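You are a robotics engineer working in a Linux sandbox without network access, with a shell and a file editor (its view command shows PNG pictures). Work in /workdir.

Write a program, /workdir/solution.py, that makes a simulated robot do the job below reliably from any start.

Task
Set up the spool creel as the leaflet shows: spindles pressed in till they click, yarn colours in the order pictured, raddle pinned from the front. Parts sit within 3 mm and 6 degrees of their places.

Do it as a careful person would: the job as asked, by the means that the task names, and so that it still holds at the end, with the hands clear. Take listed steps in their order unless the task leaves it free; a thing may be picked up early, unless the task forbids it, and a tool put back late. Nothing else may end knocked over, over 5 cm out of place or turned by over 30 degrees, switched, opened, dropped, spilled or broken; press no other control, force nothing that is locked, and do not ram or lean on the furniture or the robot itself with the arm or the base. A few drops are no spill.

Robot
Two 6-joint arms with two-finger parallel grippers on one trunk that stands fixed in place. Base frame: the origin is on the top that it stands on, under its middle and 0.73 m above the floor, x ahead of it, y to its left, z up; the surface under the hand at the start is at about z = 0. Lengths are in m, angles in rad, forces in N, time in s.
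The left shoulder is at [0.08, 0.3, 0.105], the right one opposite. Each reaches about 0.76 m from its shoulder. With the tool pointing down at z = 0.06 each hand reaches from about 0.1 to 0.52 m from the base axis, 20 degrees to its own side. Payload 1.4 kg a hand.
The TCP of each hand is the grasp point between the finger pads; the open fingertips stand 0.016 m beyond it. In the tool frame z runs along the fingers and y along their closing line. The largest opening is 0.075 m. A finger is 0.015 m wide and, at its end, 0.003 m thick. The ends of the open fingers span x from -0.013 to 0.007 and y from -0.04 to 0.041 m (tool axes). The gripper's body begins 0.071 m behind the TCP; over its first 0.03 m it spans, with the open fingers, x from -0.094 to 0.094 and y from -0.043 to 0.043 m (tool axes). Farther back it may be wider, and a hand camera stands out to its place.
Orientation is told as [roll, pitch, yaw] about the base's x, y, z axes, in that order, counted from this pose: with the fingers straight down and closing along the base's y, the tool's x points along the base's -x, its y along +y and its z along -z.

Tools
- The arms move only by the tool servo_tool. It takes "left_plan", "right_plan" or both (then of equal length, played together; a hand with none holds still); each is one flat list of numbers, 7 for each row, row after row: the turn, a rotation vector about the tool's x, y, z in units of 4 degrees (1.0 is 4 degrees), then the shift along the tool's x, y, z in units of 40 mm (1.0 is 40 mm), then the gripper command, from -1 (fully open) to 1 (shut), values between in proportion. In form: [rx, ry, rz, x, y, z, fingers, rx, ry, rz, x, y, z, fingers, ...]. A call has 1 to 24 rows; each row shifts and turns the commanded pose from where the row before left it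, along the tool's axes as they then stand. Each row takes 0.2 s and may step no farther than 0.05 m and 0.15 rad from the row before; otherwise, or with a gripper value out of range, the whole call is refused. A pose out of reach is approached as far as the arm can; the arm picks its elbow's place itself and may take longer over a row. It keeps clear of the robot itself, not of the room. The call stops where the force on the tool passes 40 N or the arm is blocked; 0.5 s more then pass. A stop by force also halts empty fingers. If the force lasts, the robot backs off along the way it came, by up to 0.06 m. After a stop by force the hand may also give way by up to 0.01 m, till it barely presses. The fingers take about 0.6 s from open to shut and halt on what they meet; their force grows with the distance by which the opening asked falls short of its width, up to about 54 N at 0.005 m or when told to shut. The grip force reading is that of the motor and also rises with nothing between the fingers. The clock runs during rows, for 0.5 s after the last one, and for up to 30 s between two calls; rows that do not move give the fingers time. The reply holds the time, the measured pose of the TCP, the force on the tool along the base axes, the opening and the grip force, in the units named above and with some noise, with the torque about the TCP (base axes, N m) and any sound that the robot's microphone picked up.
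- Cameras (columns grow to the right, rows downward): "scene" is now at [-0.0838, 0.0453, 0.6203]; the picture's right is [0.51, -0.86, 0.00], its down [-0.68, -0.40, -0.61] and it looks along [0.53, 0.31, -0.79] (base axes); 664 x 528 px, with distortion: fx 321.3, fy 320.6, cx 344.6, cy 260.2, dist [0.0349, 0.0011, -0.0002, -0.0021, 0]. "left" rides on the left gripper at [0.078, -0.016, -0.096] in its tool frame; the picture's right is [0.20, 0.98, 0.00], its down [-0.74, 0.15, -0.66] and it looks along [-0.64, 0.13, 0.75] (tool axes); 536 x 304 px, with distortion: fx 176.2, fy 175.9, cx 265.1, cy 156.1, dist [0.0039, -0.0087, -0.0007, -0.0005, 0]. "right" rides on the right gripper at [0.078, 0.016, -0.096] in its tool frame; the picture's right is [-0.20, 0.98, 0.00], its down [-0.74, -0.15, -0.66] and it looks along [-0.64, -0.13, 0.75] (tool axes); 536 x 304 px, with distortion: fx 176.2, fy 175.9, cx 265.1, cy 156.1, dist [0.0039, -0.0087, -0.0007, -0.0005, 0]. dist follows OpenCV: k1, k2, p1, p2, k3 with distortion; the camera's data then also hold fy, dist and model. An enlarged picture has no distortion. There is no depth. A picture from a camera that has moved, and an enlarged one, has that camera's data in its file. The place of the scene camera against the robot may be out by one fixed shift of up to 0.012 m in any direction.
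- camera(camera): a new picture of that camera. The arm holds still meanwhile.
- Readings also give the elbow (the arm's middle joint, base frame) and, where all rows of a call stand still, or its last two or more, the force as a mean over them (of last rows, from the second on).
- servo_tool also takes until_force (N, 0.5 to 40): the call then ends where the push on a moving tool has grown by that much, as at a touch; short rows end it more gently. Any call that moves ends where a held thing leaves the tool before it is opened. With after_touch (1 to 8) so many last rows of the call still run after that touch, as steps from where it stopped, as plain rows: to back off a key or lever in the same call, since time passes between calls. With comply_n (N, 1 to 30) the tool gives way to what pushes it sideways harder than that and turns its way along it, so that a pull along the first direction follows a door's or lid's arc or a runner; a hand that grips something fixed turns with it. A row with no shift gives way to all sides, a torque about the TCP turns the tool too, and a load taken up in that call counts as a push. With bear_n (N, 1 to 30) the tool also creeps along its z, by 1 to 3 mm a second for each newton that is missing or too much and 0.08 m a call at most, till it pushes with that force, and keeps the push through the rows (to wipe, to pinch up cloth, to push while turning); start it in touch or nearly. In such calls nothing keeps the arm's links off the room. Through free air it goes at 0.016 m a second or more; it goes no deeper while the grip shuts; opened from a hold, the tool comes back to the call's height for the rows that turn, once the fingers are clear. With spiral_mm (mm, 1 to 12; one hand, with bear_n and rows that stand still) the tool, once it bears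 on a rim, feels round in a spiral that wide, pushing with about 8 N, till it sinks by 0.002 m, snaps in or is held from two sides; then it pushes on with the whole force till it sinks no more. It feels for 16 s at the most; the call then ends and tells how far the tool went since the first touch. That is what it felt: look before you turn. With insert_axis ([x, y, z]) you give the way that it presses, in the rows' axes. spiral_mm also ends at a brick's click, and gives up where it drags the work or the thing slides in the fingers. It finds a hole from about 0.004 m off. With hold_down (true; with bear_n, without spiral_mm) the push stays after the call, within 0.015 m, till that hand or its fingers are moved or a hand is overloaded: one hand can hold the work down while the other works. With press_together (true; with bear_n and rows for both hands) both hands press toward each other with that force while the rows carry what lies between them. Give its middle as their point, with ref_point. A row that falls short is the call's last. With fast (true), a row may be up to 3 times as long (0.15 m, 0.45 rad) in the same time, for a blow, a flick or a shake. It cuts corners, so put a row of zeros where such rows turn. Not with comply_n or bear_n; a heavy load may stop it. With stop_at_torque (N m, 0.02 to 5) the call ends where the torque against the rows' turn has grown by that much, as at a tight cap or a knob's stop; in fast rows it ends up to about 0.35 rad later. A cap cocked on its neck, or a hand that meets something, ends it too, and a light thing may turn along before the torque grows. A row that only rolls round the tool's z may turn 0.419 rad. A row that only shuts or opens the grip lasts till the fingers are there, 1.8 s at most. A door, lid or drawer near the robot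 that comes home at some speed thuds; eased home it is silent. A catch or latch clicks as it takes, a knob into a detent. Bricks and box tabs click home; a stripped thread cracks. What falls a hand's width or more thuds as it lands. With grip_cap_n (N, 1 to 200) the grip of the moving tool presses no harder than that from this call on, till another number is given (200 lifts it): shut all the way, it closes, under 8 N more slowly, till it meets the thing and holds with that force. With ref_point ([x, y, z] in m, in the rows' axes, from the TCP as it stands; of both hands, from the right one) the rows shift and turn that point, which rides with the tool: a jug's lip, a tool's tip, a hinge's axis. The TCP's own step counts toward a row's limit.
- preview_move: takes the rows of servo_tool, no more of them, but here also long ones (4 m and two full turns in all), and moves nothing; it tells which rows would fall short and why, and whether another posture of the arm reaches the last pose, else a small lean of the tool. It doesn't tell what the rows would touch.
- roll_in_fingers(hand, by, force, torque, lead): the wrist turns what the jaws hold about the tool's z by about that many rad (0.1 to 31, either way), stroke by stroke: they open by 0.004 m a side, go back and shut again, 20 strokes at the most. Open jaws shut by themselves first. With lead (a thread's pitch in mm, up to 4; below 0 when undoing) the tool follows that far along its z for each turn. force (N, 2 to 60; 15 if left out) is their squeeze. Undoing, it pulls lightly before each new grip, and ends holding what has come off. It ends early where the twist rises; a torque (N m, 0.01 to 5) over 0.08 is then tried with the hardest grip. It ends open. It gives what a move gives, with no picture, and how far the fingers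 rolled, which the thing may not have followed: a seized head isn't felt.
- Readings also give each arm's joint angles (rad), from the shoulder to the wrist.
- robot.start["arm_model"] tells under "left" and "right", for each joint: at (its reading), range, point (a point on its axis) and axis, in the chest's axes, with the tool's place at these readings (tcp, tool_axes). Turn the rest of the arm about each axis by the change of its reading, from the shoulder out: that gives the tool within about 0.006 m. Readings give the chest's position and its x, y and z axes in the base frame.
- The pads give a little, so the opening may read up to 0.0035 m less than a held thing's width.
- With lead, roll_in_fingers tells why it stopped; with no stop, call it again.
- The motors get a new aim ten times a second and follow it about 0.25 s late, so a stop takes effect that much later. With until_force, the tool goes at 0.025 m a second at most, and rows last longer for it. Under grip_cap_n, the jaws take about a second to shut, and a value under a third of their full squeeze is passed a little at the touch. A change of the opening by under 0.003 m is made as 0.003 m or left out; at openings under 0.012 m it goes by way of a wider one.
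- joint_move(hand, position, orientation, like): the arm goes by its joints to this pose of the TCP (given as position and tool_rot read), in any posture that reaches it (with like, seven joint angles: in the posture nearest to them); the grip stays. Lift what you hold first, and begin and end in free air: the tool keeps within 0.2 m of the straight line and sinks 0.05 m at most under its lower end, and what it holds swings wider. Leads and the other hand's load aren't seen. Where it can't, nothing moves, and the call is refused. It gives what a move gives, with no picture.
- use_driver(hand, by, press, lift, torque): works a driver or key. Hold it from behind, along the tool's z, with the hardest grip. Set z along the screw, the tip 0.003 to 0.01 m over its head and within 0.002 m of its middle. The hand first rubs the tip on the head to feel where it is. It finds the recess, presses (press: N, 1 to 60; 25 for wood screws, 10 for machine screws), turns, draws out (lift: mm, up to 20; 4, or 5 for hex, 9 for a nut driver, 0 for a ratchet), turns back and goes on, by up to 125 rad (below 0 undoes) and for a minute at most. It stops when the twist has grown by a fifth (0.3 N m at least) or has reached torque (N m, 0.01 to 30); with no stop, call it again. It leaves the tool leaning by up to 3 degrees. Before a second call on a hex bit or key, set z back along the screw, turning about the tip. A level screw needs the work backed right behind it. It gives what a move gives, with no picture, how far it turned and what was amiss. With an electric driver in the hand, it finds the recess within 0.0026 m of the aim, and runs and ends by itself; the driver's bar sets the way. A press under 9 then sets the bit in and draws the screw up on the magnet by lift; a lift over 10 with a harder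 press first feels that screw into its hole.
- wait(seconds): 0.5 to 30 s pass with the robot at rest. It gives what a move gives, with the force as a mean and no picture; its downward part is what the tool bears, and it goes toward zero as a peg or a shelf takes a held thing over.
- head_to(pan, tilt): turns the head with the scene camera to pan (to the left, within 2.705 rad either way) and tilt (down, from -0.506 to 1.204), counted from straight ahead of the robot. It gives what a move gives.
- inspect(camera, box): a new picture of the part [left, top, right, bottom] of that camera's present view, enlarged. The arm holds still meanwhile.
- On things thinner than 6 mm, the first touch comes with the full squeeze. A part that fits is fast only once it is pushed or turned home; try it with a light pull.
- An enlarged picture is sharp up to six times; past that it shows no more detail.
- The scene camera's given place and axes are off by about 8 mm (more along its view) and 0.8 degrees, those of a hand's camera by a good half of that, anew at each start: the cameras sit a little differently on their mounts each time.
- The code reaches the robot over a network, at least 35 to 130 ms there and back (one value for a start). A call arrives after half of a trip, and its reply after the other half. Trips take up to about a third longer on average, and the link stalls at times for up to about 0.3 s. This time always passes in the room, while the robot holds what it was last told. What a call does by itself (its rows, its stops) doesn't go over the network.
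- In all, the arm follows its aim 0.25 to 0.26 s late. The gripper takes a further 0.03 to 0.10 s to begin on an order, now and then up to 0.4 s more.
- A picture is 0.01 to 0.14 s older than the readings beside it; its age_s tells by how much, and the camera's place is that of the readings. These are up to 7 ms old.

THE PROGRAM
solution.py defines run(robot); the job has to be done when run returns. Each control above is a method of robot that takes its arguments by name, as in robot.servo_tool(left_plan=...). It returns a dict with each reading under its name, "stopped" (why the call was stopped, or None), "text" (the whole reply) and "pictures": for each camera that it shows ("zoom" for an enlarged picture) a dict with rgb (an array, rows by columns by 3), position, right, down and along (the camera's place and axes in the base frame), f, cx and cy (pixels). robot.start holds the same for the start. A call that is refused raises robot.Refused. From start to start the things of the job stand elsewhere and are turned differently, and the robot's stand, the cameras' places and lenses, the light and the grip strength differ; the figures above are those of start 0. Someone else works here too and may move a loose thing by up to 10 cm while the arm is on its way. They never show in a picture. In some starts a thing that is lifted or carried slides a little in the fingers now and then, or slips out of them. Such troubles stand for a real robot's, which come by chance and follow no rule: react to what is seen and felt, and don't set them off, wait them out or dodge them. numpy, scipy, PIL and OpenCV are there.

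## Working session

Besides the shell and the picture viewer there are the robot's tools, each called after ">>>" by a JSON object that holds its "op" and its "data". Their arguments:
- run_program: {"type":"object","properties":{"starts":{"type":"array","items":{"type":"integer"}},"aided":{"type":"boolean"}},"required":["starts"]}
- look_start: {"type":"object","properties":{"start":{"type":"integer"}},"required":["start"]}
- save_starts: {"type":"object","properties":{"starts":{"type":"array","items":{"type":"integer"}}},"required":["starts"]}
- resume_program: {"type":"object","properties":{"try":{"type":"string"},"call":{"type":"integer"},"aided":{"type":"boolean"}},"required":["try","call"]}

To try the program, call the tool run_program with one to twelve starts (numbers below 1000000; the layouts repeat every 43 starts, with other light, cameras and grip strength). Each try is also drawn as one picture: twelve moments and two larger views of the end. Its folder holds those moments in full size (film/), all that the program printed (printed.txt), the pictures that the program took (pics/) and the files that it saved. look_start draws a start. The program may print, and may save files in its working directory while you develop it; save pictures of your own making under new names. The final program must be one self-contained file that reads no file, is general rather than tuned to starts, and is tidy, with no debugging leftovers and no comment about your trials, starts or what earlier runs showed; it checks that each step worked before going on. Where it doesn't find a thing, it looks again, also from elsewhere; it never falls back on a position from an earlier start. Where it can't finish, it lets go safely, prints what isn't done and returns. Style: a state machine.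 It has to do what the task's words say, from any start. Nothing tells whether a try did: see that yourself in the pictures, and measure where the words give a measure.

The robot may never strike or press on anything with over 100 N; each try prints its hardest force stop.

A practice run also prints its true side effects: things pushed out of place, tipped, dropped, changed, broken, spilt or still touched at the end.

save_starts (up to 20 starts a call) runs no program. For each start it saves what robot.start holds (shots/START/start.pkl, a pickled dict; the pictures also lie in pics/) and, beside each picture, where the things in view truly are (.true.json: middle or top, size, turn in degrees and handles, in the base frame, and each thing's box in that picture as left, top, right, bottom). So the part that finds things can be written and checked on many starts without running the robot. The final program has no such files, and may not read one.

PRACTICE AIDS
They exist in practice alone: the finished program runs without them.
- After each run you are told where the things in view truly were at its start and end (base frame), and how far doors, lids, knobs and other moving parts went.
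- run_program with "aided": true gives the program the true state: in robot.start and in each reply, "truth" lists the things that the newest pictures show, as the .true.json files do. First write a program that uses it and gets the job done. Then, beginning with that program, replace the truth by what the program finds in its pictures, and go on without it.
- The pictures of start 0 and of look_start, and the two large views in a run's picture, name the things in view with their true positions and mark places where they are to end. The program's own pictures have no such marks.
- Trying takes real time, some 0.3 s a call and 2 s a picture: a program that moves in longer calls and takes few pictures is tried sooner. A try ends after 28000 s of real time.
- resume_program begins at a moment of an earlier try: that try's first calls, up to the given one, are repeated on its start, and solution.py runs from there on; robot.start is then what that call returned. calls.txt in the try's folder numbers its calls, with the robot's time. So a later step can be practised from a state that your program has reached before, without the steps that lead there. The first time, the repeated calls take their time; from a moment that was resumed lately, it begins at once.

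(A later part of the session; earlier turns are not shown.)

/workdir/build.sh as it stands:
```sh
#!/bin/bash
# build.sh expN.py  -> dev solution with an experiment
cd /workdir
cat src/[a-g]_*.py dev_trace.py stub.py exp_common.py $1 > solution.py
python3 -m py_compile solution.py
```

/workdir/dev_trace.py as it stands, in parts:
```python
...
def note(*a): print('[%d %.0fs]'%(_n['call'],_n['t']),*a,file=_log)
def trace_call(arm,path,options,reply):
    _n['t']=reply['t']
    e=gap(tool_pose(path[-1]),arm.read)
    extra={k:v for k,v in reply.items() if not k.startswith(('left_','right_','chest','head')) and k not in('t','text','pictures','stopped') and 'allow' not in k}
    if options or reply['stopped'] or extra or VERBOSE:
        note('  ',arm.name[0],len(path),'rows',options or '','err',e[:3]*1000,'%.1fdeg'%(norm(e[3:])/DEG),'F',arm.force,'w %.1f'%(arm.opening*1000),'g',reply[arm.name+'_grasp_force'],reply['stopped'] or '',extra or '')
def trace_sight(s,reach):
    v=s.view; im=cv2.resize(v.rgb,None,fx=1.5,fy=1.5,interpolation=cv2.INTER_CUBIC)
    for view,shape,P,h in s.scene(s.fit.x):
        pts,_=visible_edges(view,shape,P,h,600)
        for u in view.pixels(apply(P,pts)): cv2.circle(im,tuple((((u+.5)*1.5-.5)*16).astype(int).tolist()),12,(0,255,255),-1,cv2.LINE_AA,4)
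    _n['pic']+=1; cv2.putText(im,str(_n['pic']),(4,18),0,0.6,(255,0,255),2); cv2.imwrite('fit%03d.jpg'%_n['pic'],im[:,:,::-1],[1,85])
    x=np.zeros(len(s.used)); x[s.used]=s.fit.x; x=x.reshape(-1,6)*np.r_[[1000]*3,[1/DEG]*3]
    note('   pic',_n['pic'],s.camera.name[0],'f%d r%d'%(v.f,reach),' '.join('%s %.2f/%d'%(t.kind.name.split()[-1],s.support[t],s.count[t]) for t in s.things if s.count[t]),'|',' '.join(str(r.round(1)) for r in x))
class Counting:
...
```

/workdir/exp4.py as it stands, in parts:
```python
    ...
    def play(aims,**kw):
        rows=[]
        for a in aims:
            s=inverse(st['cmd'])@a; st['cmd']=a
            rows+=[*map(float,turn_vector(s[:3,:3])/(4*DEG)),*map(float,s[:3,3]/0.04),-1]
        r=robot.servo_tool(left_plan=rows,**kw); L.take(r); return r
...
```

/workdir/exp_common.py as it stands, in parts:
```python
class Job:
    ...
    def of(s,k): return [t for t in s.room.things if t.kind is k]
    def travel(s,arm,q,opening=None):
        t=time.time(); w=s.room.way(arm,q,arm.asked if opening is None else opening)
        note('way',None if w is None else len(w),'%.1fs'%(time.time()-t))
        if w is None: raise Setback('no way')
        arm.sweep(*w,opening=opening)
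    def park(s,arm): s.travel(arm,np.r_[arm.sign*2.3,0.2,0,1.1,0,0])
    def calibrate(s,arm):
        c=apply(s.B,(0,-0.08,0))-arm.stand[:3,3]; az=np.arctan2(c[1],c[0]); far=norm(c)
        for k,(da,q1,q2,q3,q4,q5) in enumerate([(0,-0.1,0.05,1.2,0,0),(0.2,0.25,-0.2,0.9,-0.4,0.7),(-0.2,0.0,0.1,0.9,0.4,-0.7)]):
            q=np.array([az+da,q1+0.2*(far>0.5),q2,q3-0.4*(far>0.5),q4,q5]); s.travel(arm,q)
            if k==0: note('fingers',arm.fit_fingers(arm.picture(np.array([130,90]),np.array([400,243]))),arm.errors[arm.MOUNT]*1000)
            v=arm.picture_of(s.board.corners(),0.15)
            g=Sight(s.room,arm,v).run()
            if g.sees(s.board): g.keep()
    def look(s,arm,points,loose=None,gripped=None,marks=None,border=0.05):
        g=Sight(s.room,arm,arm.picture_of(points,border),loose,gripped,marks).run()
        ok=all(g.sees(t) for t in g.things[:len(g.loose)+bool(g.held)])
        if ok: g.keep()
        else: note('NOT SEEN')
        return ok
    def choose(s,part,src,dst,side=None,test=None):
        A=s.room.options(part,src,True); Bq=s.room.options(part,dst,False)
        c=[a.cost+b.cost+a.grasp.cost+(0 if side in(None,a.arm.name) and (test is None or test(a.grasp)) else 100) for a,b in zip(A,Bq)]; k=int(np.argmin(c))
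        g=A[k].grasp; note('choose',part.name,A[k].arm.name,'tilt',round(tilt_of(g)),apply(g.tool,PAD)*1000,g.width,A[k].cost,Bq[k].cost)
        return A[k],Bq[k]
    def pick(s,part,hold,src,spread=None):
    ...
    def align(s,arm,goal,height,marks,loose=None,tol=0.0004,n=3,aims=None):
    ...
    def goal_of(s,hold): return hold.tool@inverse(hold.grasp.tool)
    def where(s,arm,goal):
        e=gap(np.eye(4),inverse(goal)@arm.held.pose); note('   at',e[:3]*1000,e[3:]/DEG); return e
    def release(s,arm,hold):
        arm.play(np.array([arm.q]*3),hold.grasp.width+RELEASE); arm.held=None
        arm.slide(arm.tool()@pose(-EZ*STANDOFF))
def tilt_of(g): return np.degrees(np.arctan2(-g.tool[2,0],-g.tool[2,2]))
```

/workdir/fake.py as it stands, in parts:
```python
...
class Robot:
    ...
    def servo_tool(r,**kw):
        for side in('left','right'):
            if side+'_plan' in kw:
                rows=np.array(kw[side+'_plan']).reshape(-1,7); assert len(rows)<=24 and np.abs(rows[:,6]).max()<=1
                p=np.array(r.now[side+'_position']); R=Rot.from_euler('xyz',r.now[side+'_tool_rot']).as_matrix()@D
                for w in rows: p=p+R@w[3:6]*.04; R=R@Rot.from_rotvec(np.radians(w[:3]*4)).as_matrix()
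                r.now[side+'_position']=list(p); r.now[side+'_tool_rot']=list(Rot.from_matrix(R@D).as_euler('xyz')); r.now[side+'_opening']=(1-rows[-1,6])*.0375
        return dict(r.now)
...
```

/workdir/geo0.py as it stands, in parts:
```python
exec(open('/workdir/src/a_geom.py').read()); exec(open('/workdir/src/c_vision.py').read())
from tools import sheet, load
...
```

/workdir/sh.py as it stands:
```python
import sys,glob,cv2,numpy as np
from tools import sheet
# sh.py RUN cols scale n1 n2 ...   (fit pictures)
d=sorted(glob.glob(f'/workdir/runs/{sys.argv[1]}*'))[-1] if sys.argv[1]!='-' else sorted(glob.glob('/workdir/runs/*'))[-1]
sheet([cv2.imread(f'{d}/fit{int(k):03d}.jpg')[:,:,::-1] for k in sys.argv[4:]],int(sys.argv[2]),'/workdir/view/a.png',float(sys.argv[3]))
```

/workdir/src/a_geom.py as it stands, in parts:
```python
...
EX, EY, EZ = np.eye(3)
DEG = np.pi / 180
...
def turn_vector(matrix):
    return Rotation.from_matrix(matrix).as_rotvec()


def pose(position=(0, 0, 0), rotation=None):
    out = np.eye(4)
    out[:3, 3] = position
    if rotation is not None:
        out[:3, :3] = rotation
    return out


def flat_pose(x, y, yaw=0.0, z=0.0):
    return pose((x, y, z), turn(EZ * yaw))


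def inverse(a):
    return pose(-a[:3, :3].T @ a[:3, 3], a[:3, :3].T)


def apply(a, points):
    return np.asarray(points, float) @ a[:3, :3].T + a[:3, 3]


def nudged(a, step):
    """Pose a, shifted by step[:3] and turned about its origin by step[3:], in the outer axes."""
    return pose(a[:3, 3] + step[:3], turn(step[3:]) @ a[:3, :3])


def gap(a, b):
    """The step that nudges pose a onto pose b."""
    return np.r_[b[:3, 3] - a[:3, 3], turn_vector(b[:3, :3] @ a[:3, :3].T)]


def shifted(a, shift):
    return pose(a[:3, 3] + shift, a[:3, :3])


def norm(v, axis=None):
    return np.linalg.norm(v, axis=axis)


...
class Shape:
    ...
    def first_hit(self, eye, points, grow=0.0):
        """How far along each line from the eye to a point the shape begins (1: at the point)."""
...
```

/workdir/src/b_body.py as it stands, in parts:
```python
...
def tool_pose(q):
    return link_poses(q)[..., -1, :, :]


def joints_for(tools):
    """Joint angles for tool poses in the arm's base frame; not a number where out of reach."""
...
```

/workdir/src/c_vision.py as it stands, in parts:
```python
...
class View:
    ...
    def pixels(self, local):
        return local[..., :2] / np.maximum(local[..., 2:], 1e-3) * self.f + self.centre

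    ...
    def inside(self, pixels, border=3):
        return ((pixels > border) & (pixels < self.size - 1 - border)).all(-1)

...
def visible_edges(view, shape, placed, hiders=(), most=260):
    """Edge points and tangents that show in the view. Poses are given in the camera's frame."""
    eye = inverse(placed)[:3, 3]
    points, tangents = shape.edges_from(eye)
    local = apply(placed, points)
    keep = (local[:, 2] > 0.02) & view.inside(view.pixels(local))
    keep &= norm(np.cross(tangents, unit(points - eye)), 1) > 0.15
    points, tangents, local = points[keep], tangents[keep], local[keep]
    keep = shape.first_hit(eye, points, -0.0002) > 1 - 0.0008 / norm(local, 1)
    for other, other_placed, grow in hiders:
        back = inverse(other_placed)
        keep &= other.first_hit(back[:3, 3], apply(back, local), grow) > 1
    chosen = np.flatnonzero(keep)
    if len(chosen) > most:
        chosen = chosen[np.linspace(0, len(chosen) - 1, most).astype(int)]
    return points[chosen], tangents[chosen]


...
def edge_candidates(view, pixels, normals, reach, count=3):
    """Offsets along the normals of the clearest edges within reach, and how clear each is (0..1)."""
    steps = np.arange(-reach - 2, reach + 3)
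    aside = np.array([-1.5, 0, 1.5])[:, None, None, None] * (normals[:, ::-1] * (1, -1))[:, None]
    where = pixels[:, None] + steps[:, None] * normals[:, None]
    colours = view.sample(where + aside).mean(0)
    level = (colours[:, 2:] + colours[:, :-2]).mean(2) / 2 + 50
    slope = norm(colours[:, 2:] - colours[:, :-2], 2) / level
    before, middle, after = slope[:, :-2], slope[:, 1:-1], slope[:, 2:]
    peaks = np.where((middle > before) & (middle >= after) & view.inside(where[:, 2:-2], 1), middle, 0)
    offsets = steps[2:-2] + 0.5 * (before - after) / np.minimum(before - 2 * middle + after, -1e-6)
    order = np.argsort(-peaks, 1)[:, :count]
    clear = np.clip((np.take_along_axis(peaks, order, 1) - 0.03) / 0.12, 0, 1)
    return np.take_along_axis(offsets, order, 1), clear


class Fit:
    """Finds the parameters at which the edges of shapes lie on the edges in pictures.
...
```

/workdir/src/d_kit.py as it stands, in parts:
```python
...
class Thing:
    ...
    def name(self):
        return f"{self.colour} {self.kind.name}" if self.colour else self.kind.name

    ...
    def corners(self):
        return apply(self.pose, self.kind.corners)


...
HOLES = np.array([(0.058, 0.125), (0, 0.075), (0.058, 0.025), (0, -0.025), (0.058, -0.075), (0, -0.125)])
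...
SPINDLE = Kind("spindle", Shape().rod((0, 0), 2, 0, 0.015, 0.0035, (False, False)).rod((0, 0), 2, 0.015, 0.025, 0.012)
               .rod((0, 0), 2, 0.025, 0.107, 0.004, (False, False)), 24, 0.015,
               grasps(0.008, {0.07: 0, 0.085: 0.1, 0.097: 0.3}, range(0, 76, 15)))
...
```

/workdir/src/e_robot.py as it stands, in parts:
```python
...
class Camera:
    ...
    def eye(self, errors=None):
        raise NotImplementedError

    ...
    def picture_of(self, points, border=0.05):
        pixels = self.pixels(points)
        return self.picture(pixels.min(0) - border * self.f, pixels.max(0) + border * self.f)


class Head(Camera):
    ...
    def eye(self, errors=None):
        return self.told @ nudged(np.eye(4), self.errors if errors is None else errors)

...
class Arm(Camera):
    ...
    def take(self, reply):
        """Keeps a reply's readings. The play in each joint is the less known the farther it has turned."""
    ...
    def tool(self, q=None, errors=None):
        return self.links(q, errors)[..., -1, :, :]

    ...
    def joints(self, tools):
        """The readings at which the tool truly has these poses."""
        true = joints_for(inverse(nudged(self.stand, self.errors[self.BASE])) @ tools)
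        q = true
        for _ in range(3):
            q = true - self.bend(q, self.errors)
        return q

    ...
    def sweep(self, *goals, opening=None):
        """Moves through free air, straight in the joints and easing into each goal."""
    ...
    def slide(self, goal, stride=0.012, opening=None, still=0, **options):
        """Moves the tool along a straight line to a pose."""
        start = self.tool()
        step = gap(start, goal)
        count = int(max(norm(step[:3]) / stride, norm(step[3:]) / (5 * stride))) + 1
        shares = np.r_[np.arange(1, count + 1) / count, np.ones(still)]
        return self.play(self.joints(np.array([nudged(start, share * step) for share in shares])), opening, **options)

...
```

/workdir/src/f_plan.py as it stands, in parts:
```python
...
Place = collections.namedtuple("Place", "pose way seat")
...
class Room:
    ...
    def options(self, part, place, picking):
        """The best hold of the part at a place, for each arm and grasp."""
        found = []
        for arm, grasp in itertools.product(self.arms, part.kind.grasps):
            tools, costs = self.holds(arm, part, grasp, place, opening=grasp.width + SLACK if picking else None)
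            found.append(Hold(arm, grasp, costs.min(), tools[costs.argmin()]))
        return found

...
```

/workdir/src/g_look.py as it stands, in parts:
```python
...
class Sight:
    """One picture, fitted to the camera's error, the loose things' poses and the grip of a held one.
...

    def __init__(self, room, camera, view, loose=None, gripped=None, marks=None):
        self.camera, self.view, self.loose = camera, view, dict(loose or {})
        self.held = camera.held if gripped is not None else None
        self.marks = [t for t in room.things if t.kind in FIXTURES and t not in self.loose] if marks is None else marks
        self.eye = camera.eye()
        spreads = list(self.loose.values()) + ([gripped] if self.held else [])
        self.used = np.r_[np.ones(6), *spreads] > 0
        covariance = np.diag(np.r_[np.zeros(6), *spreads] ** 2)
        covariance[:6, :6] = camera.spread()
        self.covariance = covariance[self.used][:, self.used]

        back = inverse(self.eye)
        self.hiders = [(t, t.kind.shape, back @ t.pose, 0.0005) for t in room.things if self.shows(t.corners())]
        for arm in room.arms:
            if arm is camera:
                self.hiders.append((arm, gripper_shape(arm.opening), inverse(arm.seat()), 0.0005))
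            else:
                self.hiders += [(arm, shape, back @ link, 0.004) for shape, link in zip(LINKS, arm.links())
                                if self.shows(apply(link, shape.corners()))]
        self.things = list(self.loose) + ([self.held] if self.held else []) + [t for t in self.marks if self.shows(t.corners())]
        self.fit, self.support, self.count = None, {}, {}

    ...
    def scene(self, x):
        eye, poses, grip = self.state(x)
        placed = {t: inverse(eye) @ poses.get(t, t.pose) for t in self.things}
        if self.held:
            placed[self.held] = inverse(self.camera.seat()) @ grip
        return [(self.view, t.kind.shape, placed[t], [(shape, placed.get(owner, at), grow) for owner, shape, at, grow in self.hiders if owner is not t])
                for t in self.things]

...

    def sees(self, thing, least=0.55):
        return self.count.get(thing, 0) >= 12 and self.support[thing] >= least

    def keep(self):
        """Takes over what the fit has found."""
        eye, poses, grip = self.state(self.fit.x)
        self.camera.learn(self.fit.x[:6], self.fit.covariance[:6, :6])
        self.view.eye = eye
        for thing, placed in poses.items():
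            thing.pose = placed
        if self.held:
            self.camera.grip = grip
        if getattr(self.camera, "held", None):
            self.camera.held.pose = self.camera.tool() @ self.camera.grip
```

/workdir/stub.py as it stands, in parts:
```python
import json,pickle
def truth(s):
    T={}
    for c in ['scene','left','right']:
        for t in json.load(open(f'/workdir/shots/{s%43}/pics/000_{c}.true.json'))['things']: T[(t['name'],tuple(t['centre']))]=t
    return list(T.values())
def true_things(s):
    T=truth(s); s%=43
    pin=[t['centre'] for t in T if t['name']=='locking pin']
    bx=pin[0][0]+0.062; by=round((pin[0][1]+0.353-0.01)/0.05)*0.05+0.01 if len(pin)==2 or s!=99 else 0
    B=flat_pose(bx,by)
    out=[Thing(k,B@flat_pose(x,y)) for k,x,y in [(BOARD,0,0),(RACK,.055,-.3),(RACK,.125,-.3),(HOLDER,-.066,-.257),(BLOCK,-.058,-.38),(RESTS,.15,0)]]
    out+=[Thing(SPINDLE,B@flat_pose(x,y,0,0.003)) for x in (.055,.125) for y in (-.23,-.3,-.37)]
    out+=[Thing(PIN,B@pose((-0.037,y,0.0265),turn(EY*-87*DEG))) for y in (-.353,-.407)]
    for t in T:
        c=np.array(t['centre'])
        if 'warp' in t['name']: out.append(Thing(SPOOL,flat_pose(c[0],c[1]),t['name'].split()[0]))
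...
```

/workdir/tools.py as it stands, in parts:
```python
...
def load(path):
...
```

```bash
cd /workdir && python3 - <<'E'
s=open('src/c_vision.py').read()
old=s[s.index("    level = (colours[:, 2:]"):s.index("    order = np.argsort(-peaks")]
new='''    level = (colours[:, 3:-1] + colours[:, 1:-3]).mean(2) / 2 + 50
    slope = norm(colours[:, 2:] - colours[:, :-2], 2)
    before, middle, after = slope[:, :-2], slope[:, 1:-1], slope[:, 2:]
    peaks = np.where((middle > before) & (middle >= after) & view.inside(where[:, 2:-2], 1), middle / level, 0)
    offsets = steps[2:-2] + 0.5 * (before - after) / np.minimum(before - 2 * middle + after, -1e-6)
'''
s=s.replace(old,new)
s=s.replace('''    for other, other_placed, grow in hiders:
        back = inverse(other_placed)
        keep &= other.first_hit(back[:3, 3], apply(back, local), grow) > 1
''','''    for other, other_placed, grow in hiders:
        back = inverse(other_placed)
        keep &= other.first_hit(back[:3, 3], apply(back, local), grow) > 1 - 0.004 / norm(local, 1)
''')
open('src/c_vision.py','w').write(s)

s=open('src/g_look.py').read()
s=s.replace("def __init__(self, room, camera, view, loose=None, gripped=None, marks=None):\n        self.camera, self.view, self.loose = camera, view, dict(loose or {})",
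"def __init__(self, room, camera, views, loose=None, gripped=None, marks=None):\n        self.camera, self.views, self.view, self.loose = camera, views, views[0], dict(loose or {})")
s=s.replace("back @ t.pose, 0.0005)","back @ t.pose, 0.0002)")
old=s[s.index("        return [(self.view, t.kind.shape, placed[t]"):s.index("    def sees(")]
new='''        return [(view, t.kind.shape, placed[t], [(shape, placed.get(owner, at), grow) for owner, shape, at, grow in self.hiders if owner is not t])
                for view in self.shown for t in self.things]

    def run(self):
        self.shown, spread = self.views[:1], 0.0
        for x in np.linalg.cholesky(self.covariance).T:
            moves = [self.view.pixels(apply(a[2], t.kind.middle)) - self.view.pixels(apply(b[2], t.kind.middle))
                     for t, a, b in zip(self.things, self.scene(0.01 * x), self.scene(0 * x))]
            spread = spread + (norm(np.array(moves), 1) / 0.01) ** 2
        reach = np.clip(2.5 * np.sqrt(np.min(spread) if not self.loose and not self.held else np.max(spread[:len(self.loose) + bool(self.held)])), 8, 70)
        self.fit = Fit(self.scene, self.covariance).run(int(reach), 12 if reach < 20 else 40)
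        self.support, self.count = dict(zip(self.things, self.fit.support)), dict(zip(self.things, self.fit.counts))
        if len(self.views) > 1:
            self.shown = self.views
            self.fit = Fit(self.scene, self.covariance, self.fit.x).run(8, 0)
        trace_sight(self, reach)  #DEV
        return self

'''
s=s.replace(old,new)
s=s.replace("        self.view.eye = eye\n","        for view in self.views:\n            view.eye = eye\n")
open('src/g_look.py','w').write(s)

s=open('dev_trace.py').read()
old=s[s.index("    v=s.view;"):s.index("    _n['pic']+=1;")]
new='''    ims=[]
    for v in s.views:
        im=cv2.resize(v.rgb,None,fx=1.5,fy=1.5,interpolation=cv2.INTER_CUBIC); ims.append(im)
        for view,shape,P,h in s.scene(s.fit.x):
            if view is not v: continue
            pts,_=visible_edges(view,shape,P,h,600)
            for u in view.pixels(apply(P,pts)): cv2.circle(im,tuple((((u+.5)*1.5-.5)*16).astype(int).tolist()),12,(0,255,255),-1,cv2.LINE_AA,4)
    im=np.hstack(ims); v=s.view
'''
s=s.replace(old,new)
s=s.replace("note('  ',arm.name[0],len(path),'rows',options or ''","note('  ',arm.name[0],len(path),'rows',{k:v for k,v in options.items() if k!='insert_axis'} or ''").replace("reply['stopped'] or '',extra or '')","(reply['stopped'] or '')[:90].replace('stopped in row','').replace('; the commanded pose is',''),list(extra.values()) or '')")
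open('dev_trace.py','w').write(s)

s=open('exp_common.py').read()
s=s.replace("g=Sight(s.room,arm,v).run()","g=Sight(s.room,arm,[v]).run()")
s=s.replace("""    def look(s,arm,points,loose=None,gripped=None,marks=None,border=0.05):
        g=Sight(s.room,arm,arm.picture_of(points,border),loose,gripped,marks).run()""","""    def look(s,arm,points,loose=None,gripped=None,marks=None,border=0.05,close=None):
        g=Sight(s.room,arm,[arm.picture_of(points,border)]+([] if close is None else [arm.picture_of(close,0.03)]),loose,gripped,marks).run()""")
s+='''
def press(arm,down,force,spiral=None,rows=3,**kw):
    ax=arm.tool()[:3,:3].T@down
    if spiral: kw['spiral_mm']=spiral
    return arm.play(np.array([arm.q]*rows),bear_n=force,insert_axis=[float(v) for v in ax],**kw)
def shake(arm,goal,n=14):
    q=arm.joints(goal)
    return arm.play(np.array([q+np.array([.003,.004,-.004,.018,.014,.014])*(1-0.75*k/n)*[1,-1][k%2] for k in range(n)]+[q]))
'''
open('exp_common.py','w').write(s)
E
cat > exp5.py <<'E'
def run(robot):
    j=Job(Counting(robot))
    for a in j.arms: a.sweep(np.array([0,-0.1,0.03,1.2,0,0]))
    L,R=j.arms; rng=np.random.default_rng(1)
    j.park(R); j.calibrate(L); G=np.array([.001,.0003,.001,.005,.015,.005])
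    for k,(p,h) in enumerate(list(zip(j.of(SPINDLE),HOLES))[:3]):
        src=Place(p.pose,EZ*0.027,j.fix); dst=Place(j.B@flat_pose(*h,0,0.009),EZ*0.03,j.fix)
        a,b=j.choose(p,src,dst,'left',lambda g: abs(tilt_of(g)-[45,30,15][k])<1)
        j.pick(p,a,src); goal=j.goal_of(b)
        j.travel(L,L.joints(goal@pose(EZ*0.035)@inverse(L.grip)))
        j.align(L,goal,0.026,[j.board],n=1,tol=0.001)
        def look():
            j.look(L,np.vstack([p.corners(),goal[:3,3]]),None,G,[j.board],0.15,apply(p.pose,[(x,y,z) for x in(-.012,.012) for y in(-.012,.012) for z in(-.004,.028)]))
            return gap(np.eye(4),inverse(goal)@p.pose)*np.r_[[1000]*3,[1/DEG]*3]
        for t in range(12):
            off=rng.normal(0,0.0012,2); want=goal@pose((*off,0.019))@inverse(L.grip)
            L.slide(want); look(); shake(L,want); e=look(); sp=[3,6,9][t%3]; t0=_n['t']
            r=press(L,-EZ,7,sp); dt=_n['t']-t0; f=look()
            note('TRIAL sp',sp,'want',off*1000,'got',e[:3],'end',f,'%.0fs'%dt,'IN' if f[2]<6 else 'OUT')
            L.slide(shifted(L.tool(),EZ*(0.022-f[2]/1000)))
            if 'snap' in r['text']: note('SNAP')
        L.slide(goal@pose((0,0,0.019))@inverse(L.grip)); shake(L,goal@pose((0,0,0.019))@inverse(L.grip)); press(L,-EZ,10,6); f=look()
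        for F in (8,12,16,20,24,28):
            r=press(L,-EZ,F,rows=10); note('F',F,look())
            if 'snap' in r['text']: break
        j.release(L,b)
E
./build.sh exp5.py && python3 fake.py 0 2>&1 | tail -3
```

```text
(no output)
```

>>> {"op": "run_program", "data": {"starts": [0]}}

```text
start 0: the program crashed; ended at 729 s after 355 calls; force stops 2, the hardest at 40 N; side effects: none; picture: runs/021_start0/film.png
truly, at the start (base frame, m): blue warp spool middle [0.327, 0.695, 0.034], turned -92.0 degrees; orange warp spool middle [0.136, 0.556, 0.034], turned -98.0 degrees; cream warp spool middle [0.49, 0.687, 0.034], turned -93.0 degrees; green warp spool middle [0.102, 0.663, 0.034], turned 119.0 degrees; yellow warp spool middle [0.268, 0.574, 0.034], turned -91.0 degrees; red warp spool middle [0.506, 0.609, 0.034], turned 124.0 degrees; forked post middle [0.45, -0.089, 0.043], turned 79.0 degrees; forked post middle [0.247, -0.087, 0.043], turned 136.0 degrees; raddle middle [0.458, 0.36, 0.027], turned -90.0 degrees; locking pin middle [0.246, 0.007, 0.028], turned -90.0 degrees; locking pin middle [0.246, -0.047, 0.028], turned -90.0 degrees; spool spindle middle [0.363, 0.13, 0.057], turned -90.0 degrees; spool spindle middle [0.363, 0.06, 0.057], turned -90.0 degrees; spool spindle middle [0.363, -0.01, 0.057], turned -90.0 degrees; spool spindle middle [0.433, 0.13, 0.057], turned -90.0 degrees; spool spindle middle [0.433, 0.06, 0.057], turned -90.0 degrees
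truly, at the end (base frame, m): blue warp spool middle [0.327, 0.695, 0.034], turned -92.0 degrees; orange warp spool middle [0.136, 0.556, 0.034], turned -98.0 degrees; cream warp spool middle [0.49, 0.687, 0.034], turned -93.0 degrees; green warp spool middle [0.102, 0.663, 0.034], turned 119.0 degrees; yellow warp spool middle [0.268, 0.574, 0.034], turned -91.0 degrees; red warp spool middle [0.506, 0.609, 0.034], turned 124.0 degrees; forked post middle [0.45, -0.089, 0.043], turned 79.0 degrees; forked post middle [0.247, -0.087, 0.043], turned 136.0 degrees; raddle middle [0.458, 0.36, 0.027], turned -90.0 degrees; locking pin middle [0.246, 0.007, 0.028], turned -90.0 degrees; locking pin middle [0.246, -0.047, 0.028], turned -90.0 degrees; spool spindle middle [0.334, 0.491, 0.033], turned -79.0 degrees; spool spindle middle [0.305, 0.433, 0.063], turned -46.0 degrees; spool spindle middle [0.363, -0.01, 0.057], turned -90.0 degrees; spool spindle middle [0.433, 0.13, 0.057], turned -90.0 degrees; spool spindle middle [0.433, 0.06, 0.057], turned -90.0 degrees
Traceback (most recent call last):
  File "solution.py", line 1161, in run
    j.pick(p,a,src); goal=j.goal_of(b)
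    ~~~~~~^^^^^^^^^
  File "solution.py", line 1116, in pick
    s.travel(arm,arm.joints(hold.tool@pose(-EZ*STANDOFF)),hold.grasp.width+SLACK)
    ~~~~~~~~^^^^^^^^^^^^^^^^^^^^^^^^^^^^^^^^^^^^^^^^^^^^^^^^^^^^^^^^^^^^^^^^^^^^^
  File "solution.py", line 1092, in travel
    if w is None: raise Setback('no way')
                  ^^^^^^^^^^^^^^^^^^^^^^^
<run_path>.Setback: no way
```

```bash
cd /workdir && grep -v "pic \|way\|grip_cap" runs/021*/out.txt | sed 's/rows {.bear_n.: 7, .spiral_mm.: .} err//; s/it sank and bears again, or is held from two sides/SANK/; s/(left hand): //' | cut -c1-210 | head -70
```

```text
[6 12s] fingers True [-2.1  -1.86  3.39 -3.92 -0.18  3.79]
[11 18s] choose spindle left tilt 45 [ 0.  0. 70.] 0.008 0.5873864299152044 0.5871028327697205
[25 31s] pre-close [-0.3   0.18 -0.29  4.07  4.71 -3.11]
[28 34s] grip off [ 0.6   0.3  -1.07 -2.26 -0.29  2.26]
[36 43s] align h 0.026 off [ 1.37 -1.03  1.78] [-0.62 -0.22  0.47]
[43 66s]    l 3  [-1.3  3.8 -3.9] 4.4deg F [-6.4 -4.8 15. ] w 7.0 g 53.5  [[-0.0004, 0.0013, -0.0001]]
[45 66s] TRIAL sp 3 want [0.41 0.99] got [ 0.27  2.7  16.97] end [ 5.08  4.68 13.3  -1.41 -4.22 -0.98] 18s OUT
[53 89s]    l 3  [ 3.8 -0.1 -2.5] 2.2deg F [1.1 2.8 7.4] w 7.0 g 54.4  [[0.0048, -0.0003, -0.0019]]
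[55 89s] NOT SEEN
[55 89s] TRIAL sp 6 want [ 0.4  -1.56] got [-8.5  -0.35 15.64] end [-2.72 -3.23 12.73 -0.26  0.29  0.24] 17s OUT
[63 112s]    l 3  [ -5.3   4.1 -10.1] 5.5deg F [1.9 0.7 8.8] w 7.0 g 54.2  [[-0.0028, 0.0024, -0.0031]]
[65 112s] NOT SEEN
[65 112s] TRIAL sp 9 want [1.09 0.54] got [-3.55  2.58 16.88] end [-1.06  3.74  7.27 -2.16 -1.99 -3.  ] 18s OUT
[69 114s] NOT SEEN
[72 118s] NOT SEEN
[73 140s]    l 3  [ -8.9   2.4 -61.9] 1.5deg F [-1.7 -0.7  2.3] w 6.5 g 53.6  3 SANK; the comm [[-0.008, 0.001, -0.0455], 'it sank and bears again, or is held from two sides; the commanded pose is now the measu
[75 140s] NOT SEEN
[75 140s] TRIAL sp 3 want [-0.64  0.7 ] got [ 3.22  4.66 22.65] end [ -5.56  11.43 -39.06   1.19   0.51   0.07] 22s IN
[79 142s] NOT SEEN
[82 146s] NOT SEEN
[83 167s]    l 3  [  3.8  10.2 -59. ] 3.4deg F [-2.9 -2.7  3.6] w 6.5 g 54.0  [[0.0004, 0.0056, 0.0]]
[85 167s] NOT SEEN
[85 167s] TRIAL sp 6 want [0.44 0.35] got [ 1.93  0.73 19.1 ] end [ 10.64   2.79 -39.34  -3.43  -1.07  -0.58] 21s IN
[89 170s] NOT SEEN
[92 174s] NOT SEEN
[93 194s]    l 3  [ -5.1  -0.9 -59.2] 2.2deg F [-16.4  -3.6  17.2] w 6.5 g 54.0  [[-0.0079, -0.0027, -0.0004]]
[95 194s] NOT SEEN
[95 194s] TRIAL sp 9 want [0.03 0.66] got [-2.86  1.4  17.86] end [ -6.57   0.55 -41.45  -0.96  -1.1   -0.41] 21s IN
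[99 197s] NOT SEEN
[102 201s] NOT SEEN
[103 222s]    l 3  [  3.    4.9 -57.1] 5.3deg F [-1.7  4.   8.6] w 6.5 g 53.8  [[-0.0006, 0.0004, -0.0006]]
[105 222s] NOT SEEN
[105 222s] TRIAL sp 3 want [-0.88 -0.2 ] got [-4.52 -0.89 17.28] end [  6.31   1.67 -40.99  -0.03  -4.37   0.13] 21s IN
[109 225s] NOT SEEN
[112 229s] NOT SEEN
[113 250s]    l 3  [  9.4   7.2 -56.9] 4.3deg F [-4.1  4.7  9.7] w 6.5 g 54.1  [[0.0061, 0.0044, -0.0002]]
[115 250s] NOT SEEN
[115 250s] TRIAL sp 6 want [-0.58  0.72] got [-5.34 -0.5  17.4 ] end [ 10.66   2.67 -40.76   1.41  -3.27  -0.61] 21s IN
[119 252s] NOT SEEN
[122 256s] NOT SEEN
[123 276s]    l 3  [-12.5  -1.2 -60.5] 3.6deg F [-5.2 -2.2 15.5] w 6.5 g 53.8  [[-0.0139, -0.0043, -0.0009]]
[125 276s] NOT SEEN
[125 276s] TRIAL sp 9 want [ 0.05 -0.35] got [-0.6   1.65 19.1 ] end [ -9.1    2.85 -41.33  -2.48  -2.38   0.04] 20s IN
[129 279s] NOT SEEN
[132 283s] NOT SEEN
[133 296s]    l 3  [ -1.8   3.8 -58.3] 5.8deg F [2.2 1.7 5.8] w 6.5 g 54.2  3 the force on the tool passed its limit at 40 N (the readings [[-0.0042, 0.0009, -0.0008], '1, the hardest at 40 N', 'the force on th
[135 296s] NOT SEEN
[135 296s] TRIAL sp 3 want [-0.94 -0.31] got [-1.69  1.85 19.32] end [  5.04   3.61 -39.69  -0.99  -5.22  -0.25] 13s IN
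[136 298s]    l 6 rows  err [-0.31 -0.09 -1.25] 0.2deg F [ 1.6 -0.3 -4.4] w 6.5 g 54.0  ['1, the hardest at 40 N']
[137 298s]    l 2 rows  err [0.45 0.39 1.2 ] 0.6deg F [-4.1 -4.2 -3.5] w 6.5 g 53.7  ['1, the hardest at 40 N']
[139 298s] NOT SEEN
[140 302s]    l 15 rows  err [-1.56 -0.71 -3.3 ] 1.2deg F [1.  1.  1.1] w 6.5 g 53.9  ['1, the hardest at 40 N']
[142 302s] NOT SEEN
[143 323s]    l 3  [ 10.7   2.9 -54.9] 6.0deg F [-0.6  5.2  8. ] w 6.5 g 54.1  [[0.006, 0.0019, -0.0002], '1, the hardest at 40 N']
[145 323s] NOT SEEN
[145 323s] TRIAL sp 6 want [ 0.01 -0.33] got [-3.26  0.23 15.9 ] end [ 13.59   0.35 -40.62   2.43  -4.43  -0.29] 21s IN
[146 325s]    l 6 rows  err [ -6.73  -8.25 -15.94] 5.0deg F [ 0.6 -0.3 -4.3] w 6.5 g 53.6  ['1, the hardest at 40 N']
[147 326s]    l 2 rows  err [-1.49  0.57  0.83] 1.2deg F [-1.9 -4.7 -3.8] w 6.5 g 54.3  ['1, the hardest at 40 N']
[149 326s] NOT SEEN
[150 330s]    l 15 rows  err [-2.19 -3.52 -1.38] 0.9deg F [-1.2 -2.8 -3.7] w 6.5 g 53.4  ['1, the hardest at 40 N']
[152 330s] NOT SEEN
[153 351s]    l 3  [ -9.9  -1.7 -58.4] 4.4deg F [-0.7 -3.7  3.8] w 6.5 g 54.2  [[-0.0122, -0.0071, -0.0007], '1, the hardest at 40 N']
[155 351s] NOT SEEN
[155 351s] TRIAL sp 9 want [1.55 1.21] got [-2.88 -1.42 17.92] end [ -7.93  -0.1  -40.72  -1.28  -3.64  -1.95] 21s IN
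[156 353s]    l 6 rows  err [ -6.1   -4.87 -14.54] 4.0deg F [-0.5  0.7 -5.1] w 6.5 g 53.8  ['1, the hardest at 40 N']
[157 354s]    l 2 rows  err [-1.58  0.31  1.91] 0.5deg F [-3.8 -3.  -2.9] w 6.5 g 54.2  ['1, the hardest at 40 N']
[158 357s]    l 15 rows  err [-2.78 -1.08 -3.59] 1.4deg F [2.3 3.7 1.7] w 6.5 g 54.0  ['1, the hardest at 40 N']
[159 376s]    l 3 rows {'bear_n': 10, 'spiral_mm': 6} err [ -8.4   0.2 -56. ] 6.2deg F [ 0.  -0.2  6. ] w 6.5 g 53.8  [[-0.0099, -0.0049, -0.0009], '1, the hardest at 40 N']
[161 376s] NOT SEEN
[162 378s]    l 10 rows {'bear_n': 8} err [-0.7 -0.2 -0.9] 0.1deg F [-2.4  0.4 19.1] w 6.5 g 53.9  ['1, the hardest at 40 N']
```

```bash
cd /workdir && grep "pic " runs/021*/out.txt | sed -n 8,18p | cut -c1-200; python3 sh.py - 1 0.6 10 11 14 17
```

```text
[36 43s]    pic 8 l f233 r8 spindle 0.80/104 base 0.78/85 | [ 0.3 -1.3  0.8 -0.7 -0.3  0.5] [ 0.1 -0.1  0.3  0.1 -0.3 -0.1]
[39 44s]    pic 9 l f229 r8 spindle 0.79/105 base 0.85/91 | [ 1.1  0.4  0.2 -0.3  0.1 -0.2] [-0.1  0.  -0.4 -0.   0.1  0. ]
[42 48s]    pic 10 l f229 r8 spindle 0.74/105 base 0.87/87 | [ 0.   0.2 -0.2 -0.  -0.  -0.1] [ 0.3 -0.  -0.2  0.  -0.3 -0. ]
[45 66s]    pic 11 l f226 r8 spindle 0.79/106 base 0.51/92 | [ 0.3 -0.   0.2 -0.1 -0.2 -0.1] [ 1.3 -0.  -0.9 -0.1  0.5  0.1]
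[49 68s]    pic 12 l f233 r8 spindle 0.75/107 base 0.86/83 | [-0.3  0.4  0.1  0.   0.   0.1] [ 0.1 -0.  -0.4 -0.   0.   0. ]
[52 71s]    pic 13 l f233 r8 spindle 0.70/122 base 0.90/86 | [-0.1  0.   0.1  0.1  0.1  0. ] [-0.  -0.1 -0.1 -0.1  0.1  0.1]
[55 89s]    pic 14 l f233 r8 spindle 0.53/115 base 0.85/86 | [ 0.6 -0.2  0.5  0.  -0.1 -0. ] [ 1.6  0.2 -0.3 -0.2  0.9  0.2]
[59 91s]    pic 15 l f223 r8 spindle 0.56/115 base 0.82/83 | [ 0.4 -0.7 -0.2 -0.2 -0.1 -0.3] [ 2.1  0.3 -0.1 -0.2  1.4  0.2]
[62 94s]    pic 16 l f224 r8 spindle 0.62/116 base 0.81/80 | [ 0.   0.1 -0.1  0.  -0.1 -0. ] [ 0.  -0.  -0.  -0.   0.6 -0. ]
[65 112s]    pic 17 l f228 r8 spindle 0.46/107 base 0.73/85 | [ 1.5 -0.9  0.6 -0.3 -0.4 -0.3] [ 0.8  0.2  0.1 -0.   0.4  0.1]
[69 114s]    pic 18 l f228 r8 spindle 0.46/111 base 0.78/85 | [-1.   0.3 -0.2 -0.   0.2  0.4] [ 0.7  0.3 -0.1 -0.1  0.3  0.1]
```

View /workdir/view/a.png

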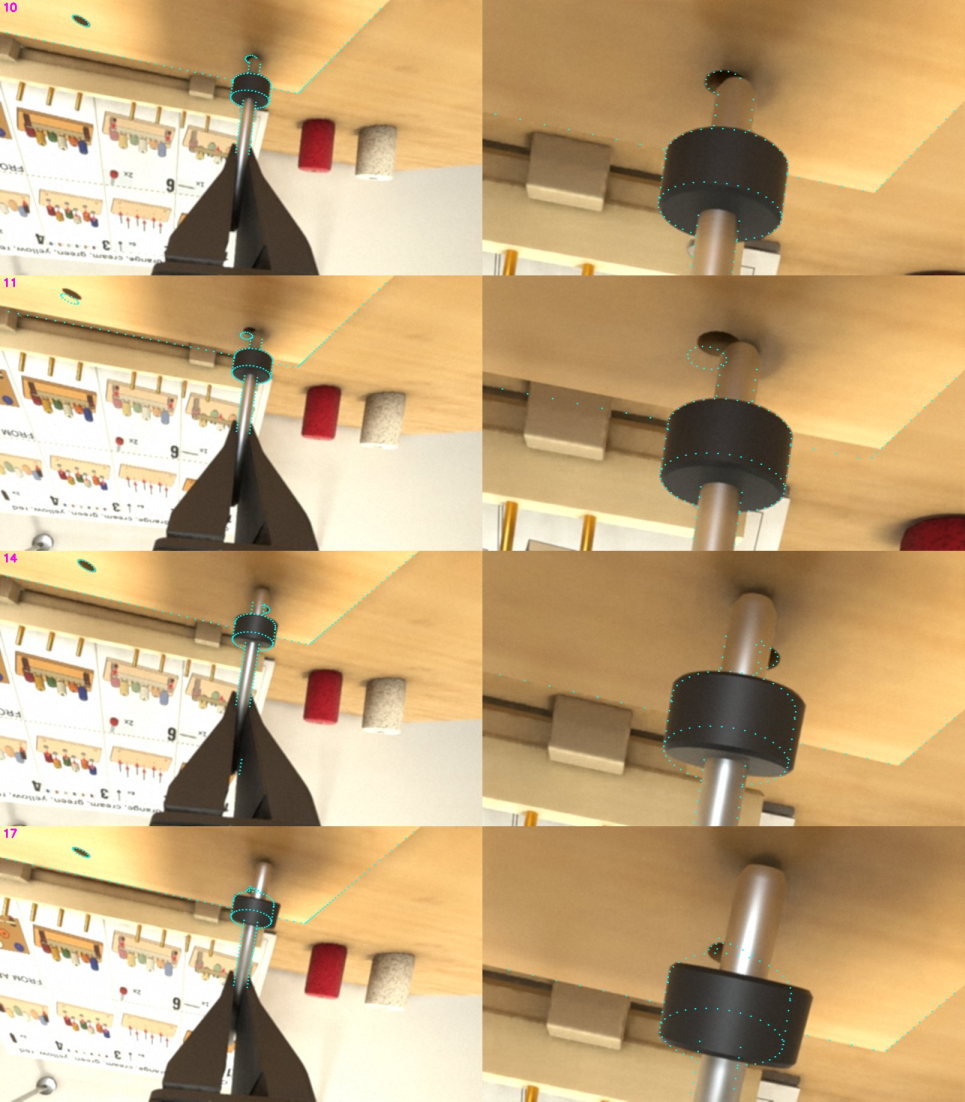

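```bash
cd /workdir && cat > exp4.py <<'E'
def run(robot):
    j=Job(Counting(robot)); L,R=j.arms
    L.sweep(np.array([0,-0.1,0.03,1.2,0,0]))
    q0=np.array([0,-0.05,0.4,0.7,0,0]); L.sweep(q0)
    st={'cmd':L.read.copy()}; log=[]
    def play(name,aims,**kw):
        rows=[]
        for a in aims:
            s=inverse(st['cmd'])@a; st['cmd']=a
            rows+=[*map(float,turn_vector(s[:3,:3])/(4*DEG)),*map(float,s[:3,3]/0.04),-1]
        r=robot.servo_tool(left_plan=rows,**kw); L.take(r)
        log.append((name,joints_for(st['cmd']),L.q,r['left_contact_force'],r['left_wrist_torque'],r['left_joint angles'],r['t']))
    C=L.read.copy(); rng=np.random.default_rng(0); qc=joints_for(C)
    for k in range(50): play('rand',[nudged(C,np.r_[rng.normal(0,0.003,3),rng.normal(0,0.005,3)])])
    for k in range(10): play('zero',[st['cmd']])
    for jn,step in [(3,3),(1,1.5),(2,1.5),(0,1.5)]:
        q=joints_for(st['cmd'])
        for sg in (1,-1):
            for k in range(16):
                q=q+sg*step*0.001*np.eye(6)[jn]; play('j%d'%jn,[tool_pose(q)])
    for k in range(20): play('tiny',[nudged(st['cmd'],np.r_[rng.normal(0,0.00002,3),0,0,0])])
    pickle.dump(log,open('d.pkl','wb'))
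E
./build.sh exp4.py
```

```text
(no output)
```

>>> {"op": "run_program", "data": {"starts": [0]}}

```text
start 0: the program ran to its end; ended at 160 s after 210 calls; force stops 0; side effects: none; picture: runs/022_start0/film.png
truly, at the start (base frame, m): blue warp spool middle [0.327, 0.695, 0.034], turned -92.0 degrees; orange warp spool middle [0.136, 0.556, 0.034], turned -98.0 degrees; cream warp spool middle [0.49, 0.687, 0.034], turned -93.0 degrees; green warp spool middle [0.102, 0.663, 0.034], turned 119.0 degrees; yellow warp spool middle [0.268, 0.574, 0.034], turned -91.0 degrees; red warp spool middle [0.506, 0.609, 0.034], turned 124.0 degrees; forked post middle [0.45, -0.089, 0.043], turned 79.0 degrees; forked post middle [0.247, -0.087, 0.043], turned 136.0 degrees; raddle middle [0.458, 0.36, 0.027], turned -90.0 degrees; locking pin middle [0.246, 0.007, 0.028], turned -90.0 degrees; locking pin middle [0.246, -0.047, 0.028], turned -90.0 degrees; spool spindle middle [0.363, 0.13, 0.057], turned -90.0 degrees; spool spindle middle [0.363, 0.06, 0.057], turned -90.0 degrees; spool spindle middle [0.363, -0.01, 0.057], turned -90.0 degrees; spool spindle middle [0.433, 0.13, 0.057], turned -90.0 degrees; spool spindle middle [0.433, 0.06, 0.057], turned -90.0 degrees
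truly, at the end (base frame, m): blue warp spool middle [0.327, 0.695, 0.034], turned -92.0 degrees; orange warp spool middle [0.136, 0.556, 0.034], turned -98.0 degrees; cream warp spool middle [0.49, 0.687, 0.034], turned -93.0 degrees; green warp spool middle [0.102, 0.663, 0.034], turned 119.0 degrees; yellow warp spool middle [0.268, 0.574, 0.034], turned -91.0 degrees; red warp spool middle [0.506, 0.609, 0.034], turned 124.0 degrees; forked post middle [0.45, -0.089, 0.043], turned 79.0 degrees; forked post middle [0.247, -0.087, 0.043], turned 136.0 degrees; raddle middle [0.458, 0.36, 0.027], turned -90.0 degrees; locking pin middle [0.246, 0.007, 0.028], turned -90.0 degrees; locking pin middle [0.246, -0.047, 0.028], turned -90.0 degrees; spool spindle middle [0.363, 0.13, 0.057], turned -90.0 degrees; spool spindle middle [0.363, 0.06, 0.057], turned -90.0 degrees; spool spindle middle [0.363, -0.01, 0.057], turned -90.0 degrees; spool spindle middle [0.433, 0.13, 0.057], turned -90.0 degrees; spool spindle middle [0.433, 0.06, 0.057], turned -90.0 degrees
```

```bash
cd /workdir && cat > an4.py <<'E'
import pickle,numpy as np,glob
exec(open('src/a_geom.py').read()+open('src/b_body.py').read())
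np.set_printoptions(precision=2,suppress=True,linewidth=200)
log=pickle.load(open(sorted(glob.glob('runs/*/d.pkl'))[-1],'rb'))
def jac(q): return np.array([gap(tool_pose(q),tool_pose(q+1e-6*e))/1e-6 for e in np.eye(6)]).T
N=np.array([l[0] for l in log]); C=np.array([l[1] for l in log]); Q=np.array([l[2] for l in log]); T=np.array([-jac(l[2]).T@np.r_[l[3],l[4]] for l in log])
m=N=='rand'
for i in range(6):
    A=np.c_[(C-Q)[m,i],np.ones(m.sum())]; p=np.linalg.lstsq(A,T[m,i],rcond=None)[0]; print(i,'kp,off',p,'res',(T[m,i]-A@p).std().round(3),'tau std',T[m,i].std().round(3),'e std',((C-Q)[m,i].std()*1000).round(1))
for n in ('zero','j3','tiny'):
    m=N==n; print(n); print(np.c_[(C[m]-C[m][0])[:,1:4]*1000,(Q[m]-Q[m][0])[:,:5]*1000,T[m]][:18 if n=='j3' else 8])
E
python3 an4.py
```

```text
0 kp,off [50.15 -0.08] res 0.294 tau std 0.329 e std 3.0
1 kp,off [-33.48  -0.04] res 0.644 tau std 0.669 e std 5.4
2 kp,off [132.45   2.05] res 1.575 tau std 1.802 e std 6.6
3 kp,off [-49.29   1.65] res 1.069 tau std 1.188 e std 10.5
4 kp,off [-9.8  -0.06] res 0.142 tau std 0.157 e std 6.8
5 kp,off [9.02 0.05] res 0.05 tau std 0.091 e std 8.4
zero
[[ 0.    0.    0.    0.    0.    0.    0.    0.   -0.05  0.53  2.24  1.63 -0.03 -0.12]
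 [ 0.    0.    0.    0.   -0.38  0.36  0.03 -0.   -0.42  0.58  2.19  1.59 -0.2  -0.17]
 [ 0.    0.    0.    0.   -0.34  0.71 -0.38 -0.    0.24  0.61  2.01  1.38  0.12 -0.03]
 [ 0.    0.    0.    0.   -0.72  1.07 -0.35 -0.   -0.03  0.45  1.95  1.43  0.01 -0.05]
 [ 0.    0.    0.    0.   -0.72  1.07 -0.35 -0.   -0.23  0.12  1.32  1.08 -0.13 -0.11]
 [ 0.    0.    0.    0.   -0.72  1.07 -0.35 -0.   -0.25  0.07  1.36  1.17 -0.11 -0.08]
 [ 0.    0.    0.    0.   -1.06  1.78 -0.73 -0.   -0.01  0.42  1.58  1.15 -0.01 -0.09]
 [ 0.    0.    0.    0.   -1.06  1.78 -0.73 -0.   -0.11  0.1   1.26  1.03 -0.04 -0.09]]
j3
[[ 0.    0.    0.    0.    0.    0.    0.    0.   -0.18  0.08  1.09  0.93 -0.11 -0.09]
 [ 0.    0.    3.    1.48  0.55 -1.21  2.69 -1.71  0.03 -0.46 -0.17  0.2  -0.   -0.11]
 [-0.   -0.    6.    2.17  0.12 -1.22  3.12 -2.06  0.2   0.11  1.06  0.9   0.09 -0.04]
 [ 0.    0.    9.    3.94 -5.54  3.13  2.44 -1.97 -0.17  0.4   1.89  1.45 -0.1  -0.05]
 [ 0.    0.   12.    0.5  -2.68 -2.96 14.65 -1.14 -0.31 -0.54 -2.   -1.37 -0.15 -0.14]
 [ 0.    0.   15.    2.15 -3.59 -2.39 17.02 -0.92  0.2   0.59  1.76  1.21  0.09 -0.03]
 [-0.    0.   18.    2.15 -3.14 -3.15 18.31 -0.91  0.05  0.71  1.56  0.95 -0.01 -0.09]
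 [-0.   -0.   21.    3.87 -3.81 -1.72 17.56 -1.78  0.09  0.61  1.96  1.34  0.04 -0.03]
 [ 0.    0.   24.    2.94 -3.53 -0.38 26.94 -1.67  0.37 -0.95 -2.3  -1.36  0.19 -0.03]
 [-0.   -0.   27.    3.26 -2.82 -1.21 30.05 -1.79 -0.04 -0.02 -0.23 -0.18 -0.03 -0.07]
 [-0.    0.   30.    2.19 -4.28  0.94 29.35 -2.24 -0.43  0.65  1.9   1.26 -0.22 -0.15]
 [-0.    0.   33.    2.07 -3.24  0.14 31.13 -0.68  0.18  0.66  1.75  1.13  0.06 -0.06]
 [ 0.    0.   36.   -0.64 -4.55  3.33 29.27 -2.34 -0.4   0.19  1.12  0.89 -0.22 -0.12]
 [ 0.    0.   39.   -1.99 -2.75  2.52 33.24  1.4  -0.37 -0.83 -1.91 -1.07 -0.18 -0.12]
 [ 0.    0.   42.   -1.95 -3.15  3.87 34.31  2.37 -0.26  0.46  1.51  1.04 -0.14 -0.1 ]
 [-0.    0.   45.   -0.45  1.51 -2.85 45.38  0.7   0.07 -0.58 -1.72 -1.07  0.02 -0.04]
 [ 0.    0.   42.    0.36  0.1   4.15 44.78 -0.1  -0.24  0.6   1.92  1.27 -0.12 -0.09]
 [ 0.    0.   39.    0.92 -0.01  2.06 44.99  0.08 -0.39 -0.82 -1.21 -0.49 -0.2  -0.12]]
tiny
[[ 0.    0.    0.    0.    0.    0.    0.    0.   -0.42  0.24  0.84  0.57 -0.21 -0.11]
 [-0.29  0.27  0.02  0.    0.    0.    0.    0.   -0.25  0.07  0.66  0.52 -0.14 -0.09]
 [-0.3   0.28  0.02  0.    0.    0.    0.    0.   -0.3  -0.19  0.35  0.42 -0.14 -0.06]
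 [-0.26  0.28 -0.02  0.   -0.38  0.36  0.03 -0.   -0.2   0.17  0.78  0.57 -0.09 -0.08]
 [-0.18  0.12  0.06 -0.34 -0.38  0.36  0.03  0.18  0.12  0.09  0.54  0.41  0.07 -0.09]
 [-0.16  0.13  0.04 -0.34 -0.34  0.71 -0.37  0.18 -0.15  0.29  0.65  0.36 -0.05 -0.03]
 [-0.24  0.17  0.07 -0.34 -0.34  0.71 -0.37  0.18 -0.28 -0.43 -0.09  0.2  -0.11 -0.07]
 [-0.28  0.19  0.1  -0.34 -0.34  0.71 -0.37  0.18  0.03  0.32  0.83  0.53  0.05  0.01]]
```

```bash
cd /workdir && python3 - <<'E'
s=open('exp4.py').read()
a=s.index("    for k in range(50)"); b=s.index("    pickle.dump")
s=s[:a]+'''    for step,rows,n in [(0.03,1,60),(0.1,1,40),(0.2,1,30),(0.4,1,20),(0.03,20,14),(0.1,6,14)]:
        sg=-1 if st['cmd'][1,3]>C[1,3] else 1; out=[]; b=L.read[:3,3].copy()
        for k in range(n):
            play('y',[shifted(st['cmd'],EY*sg*step*0.001*(i+1)) for i in range(rows)]); out.append((L.read[:3,3]-b)*1000*(1,sg,1))
        out=np.array(out); note('step',step,rows); 
        for i in range(3): note(' '.join('%.1f'%v for v in out[:,i]))
'''+s[b:]
open('exp4.py','w').write(s)
E
./build.sh exp4.py
```

```text
(no output)
```

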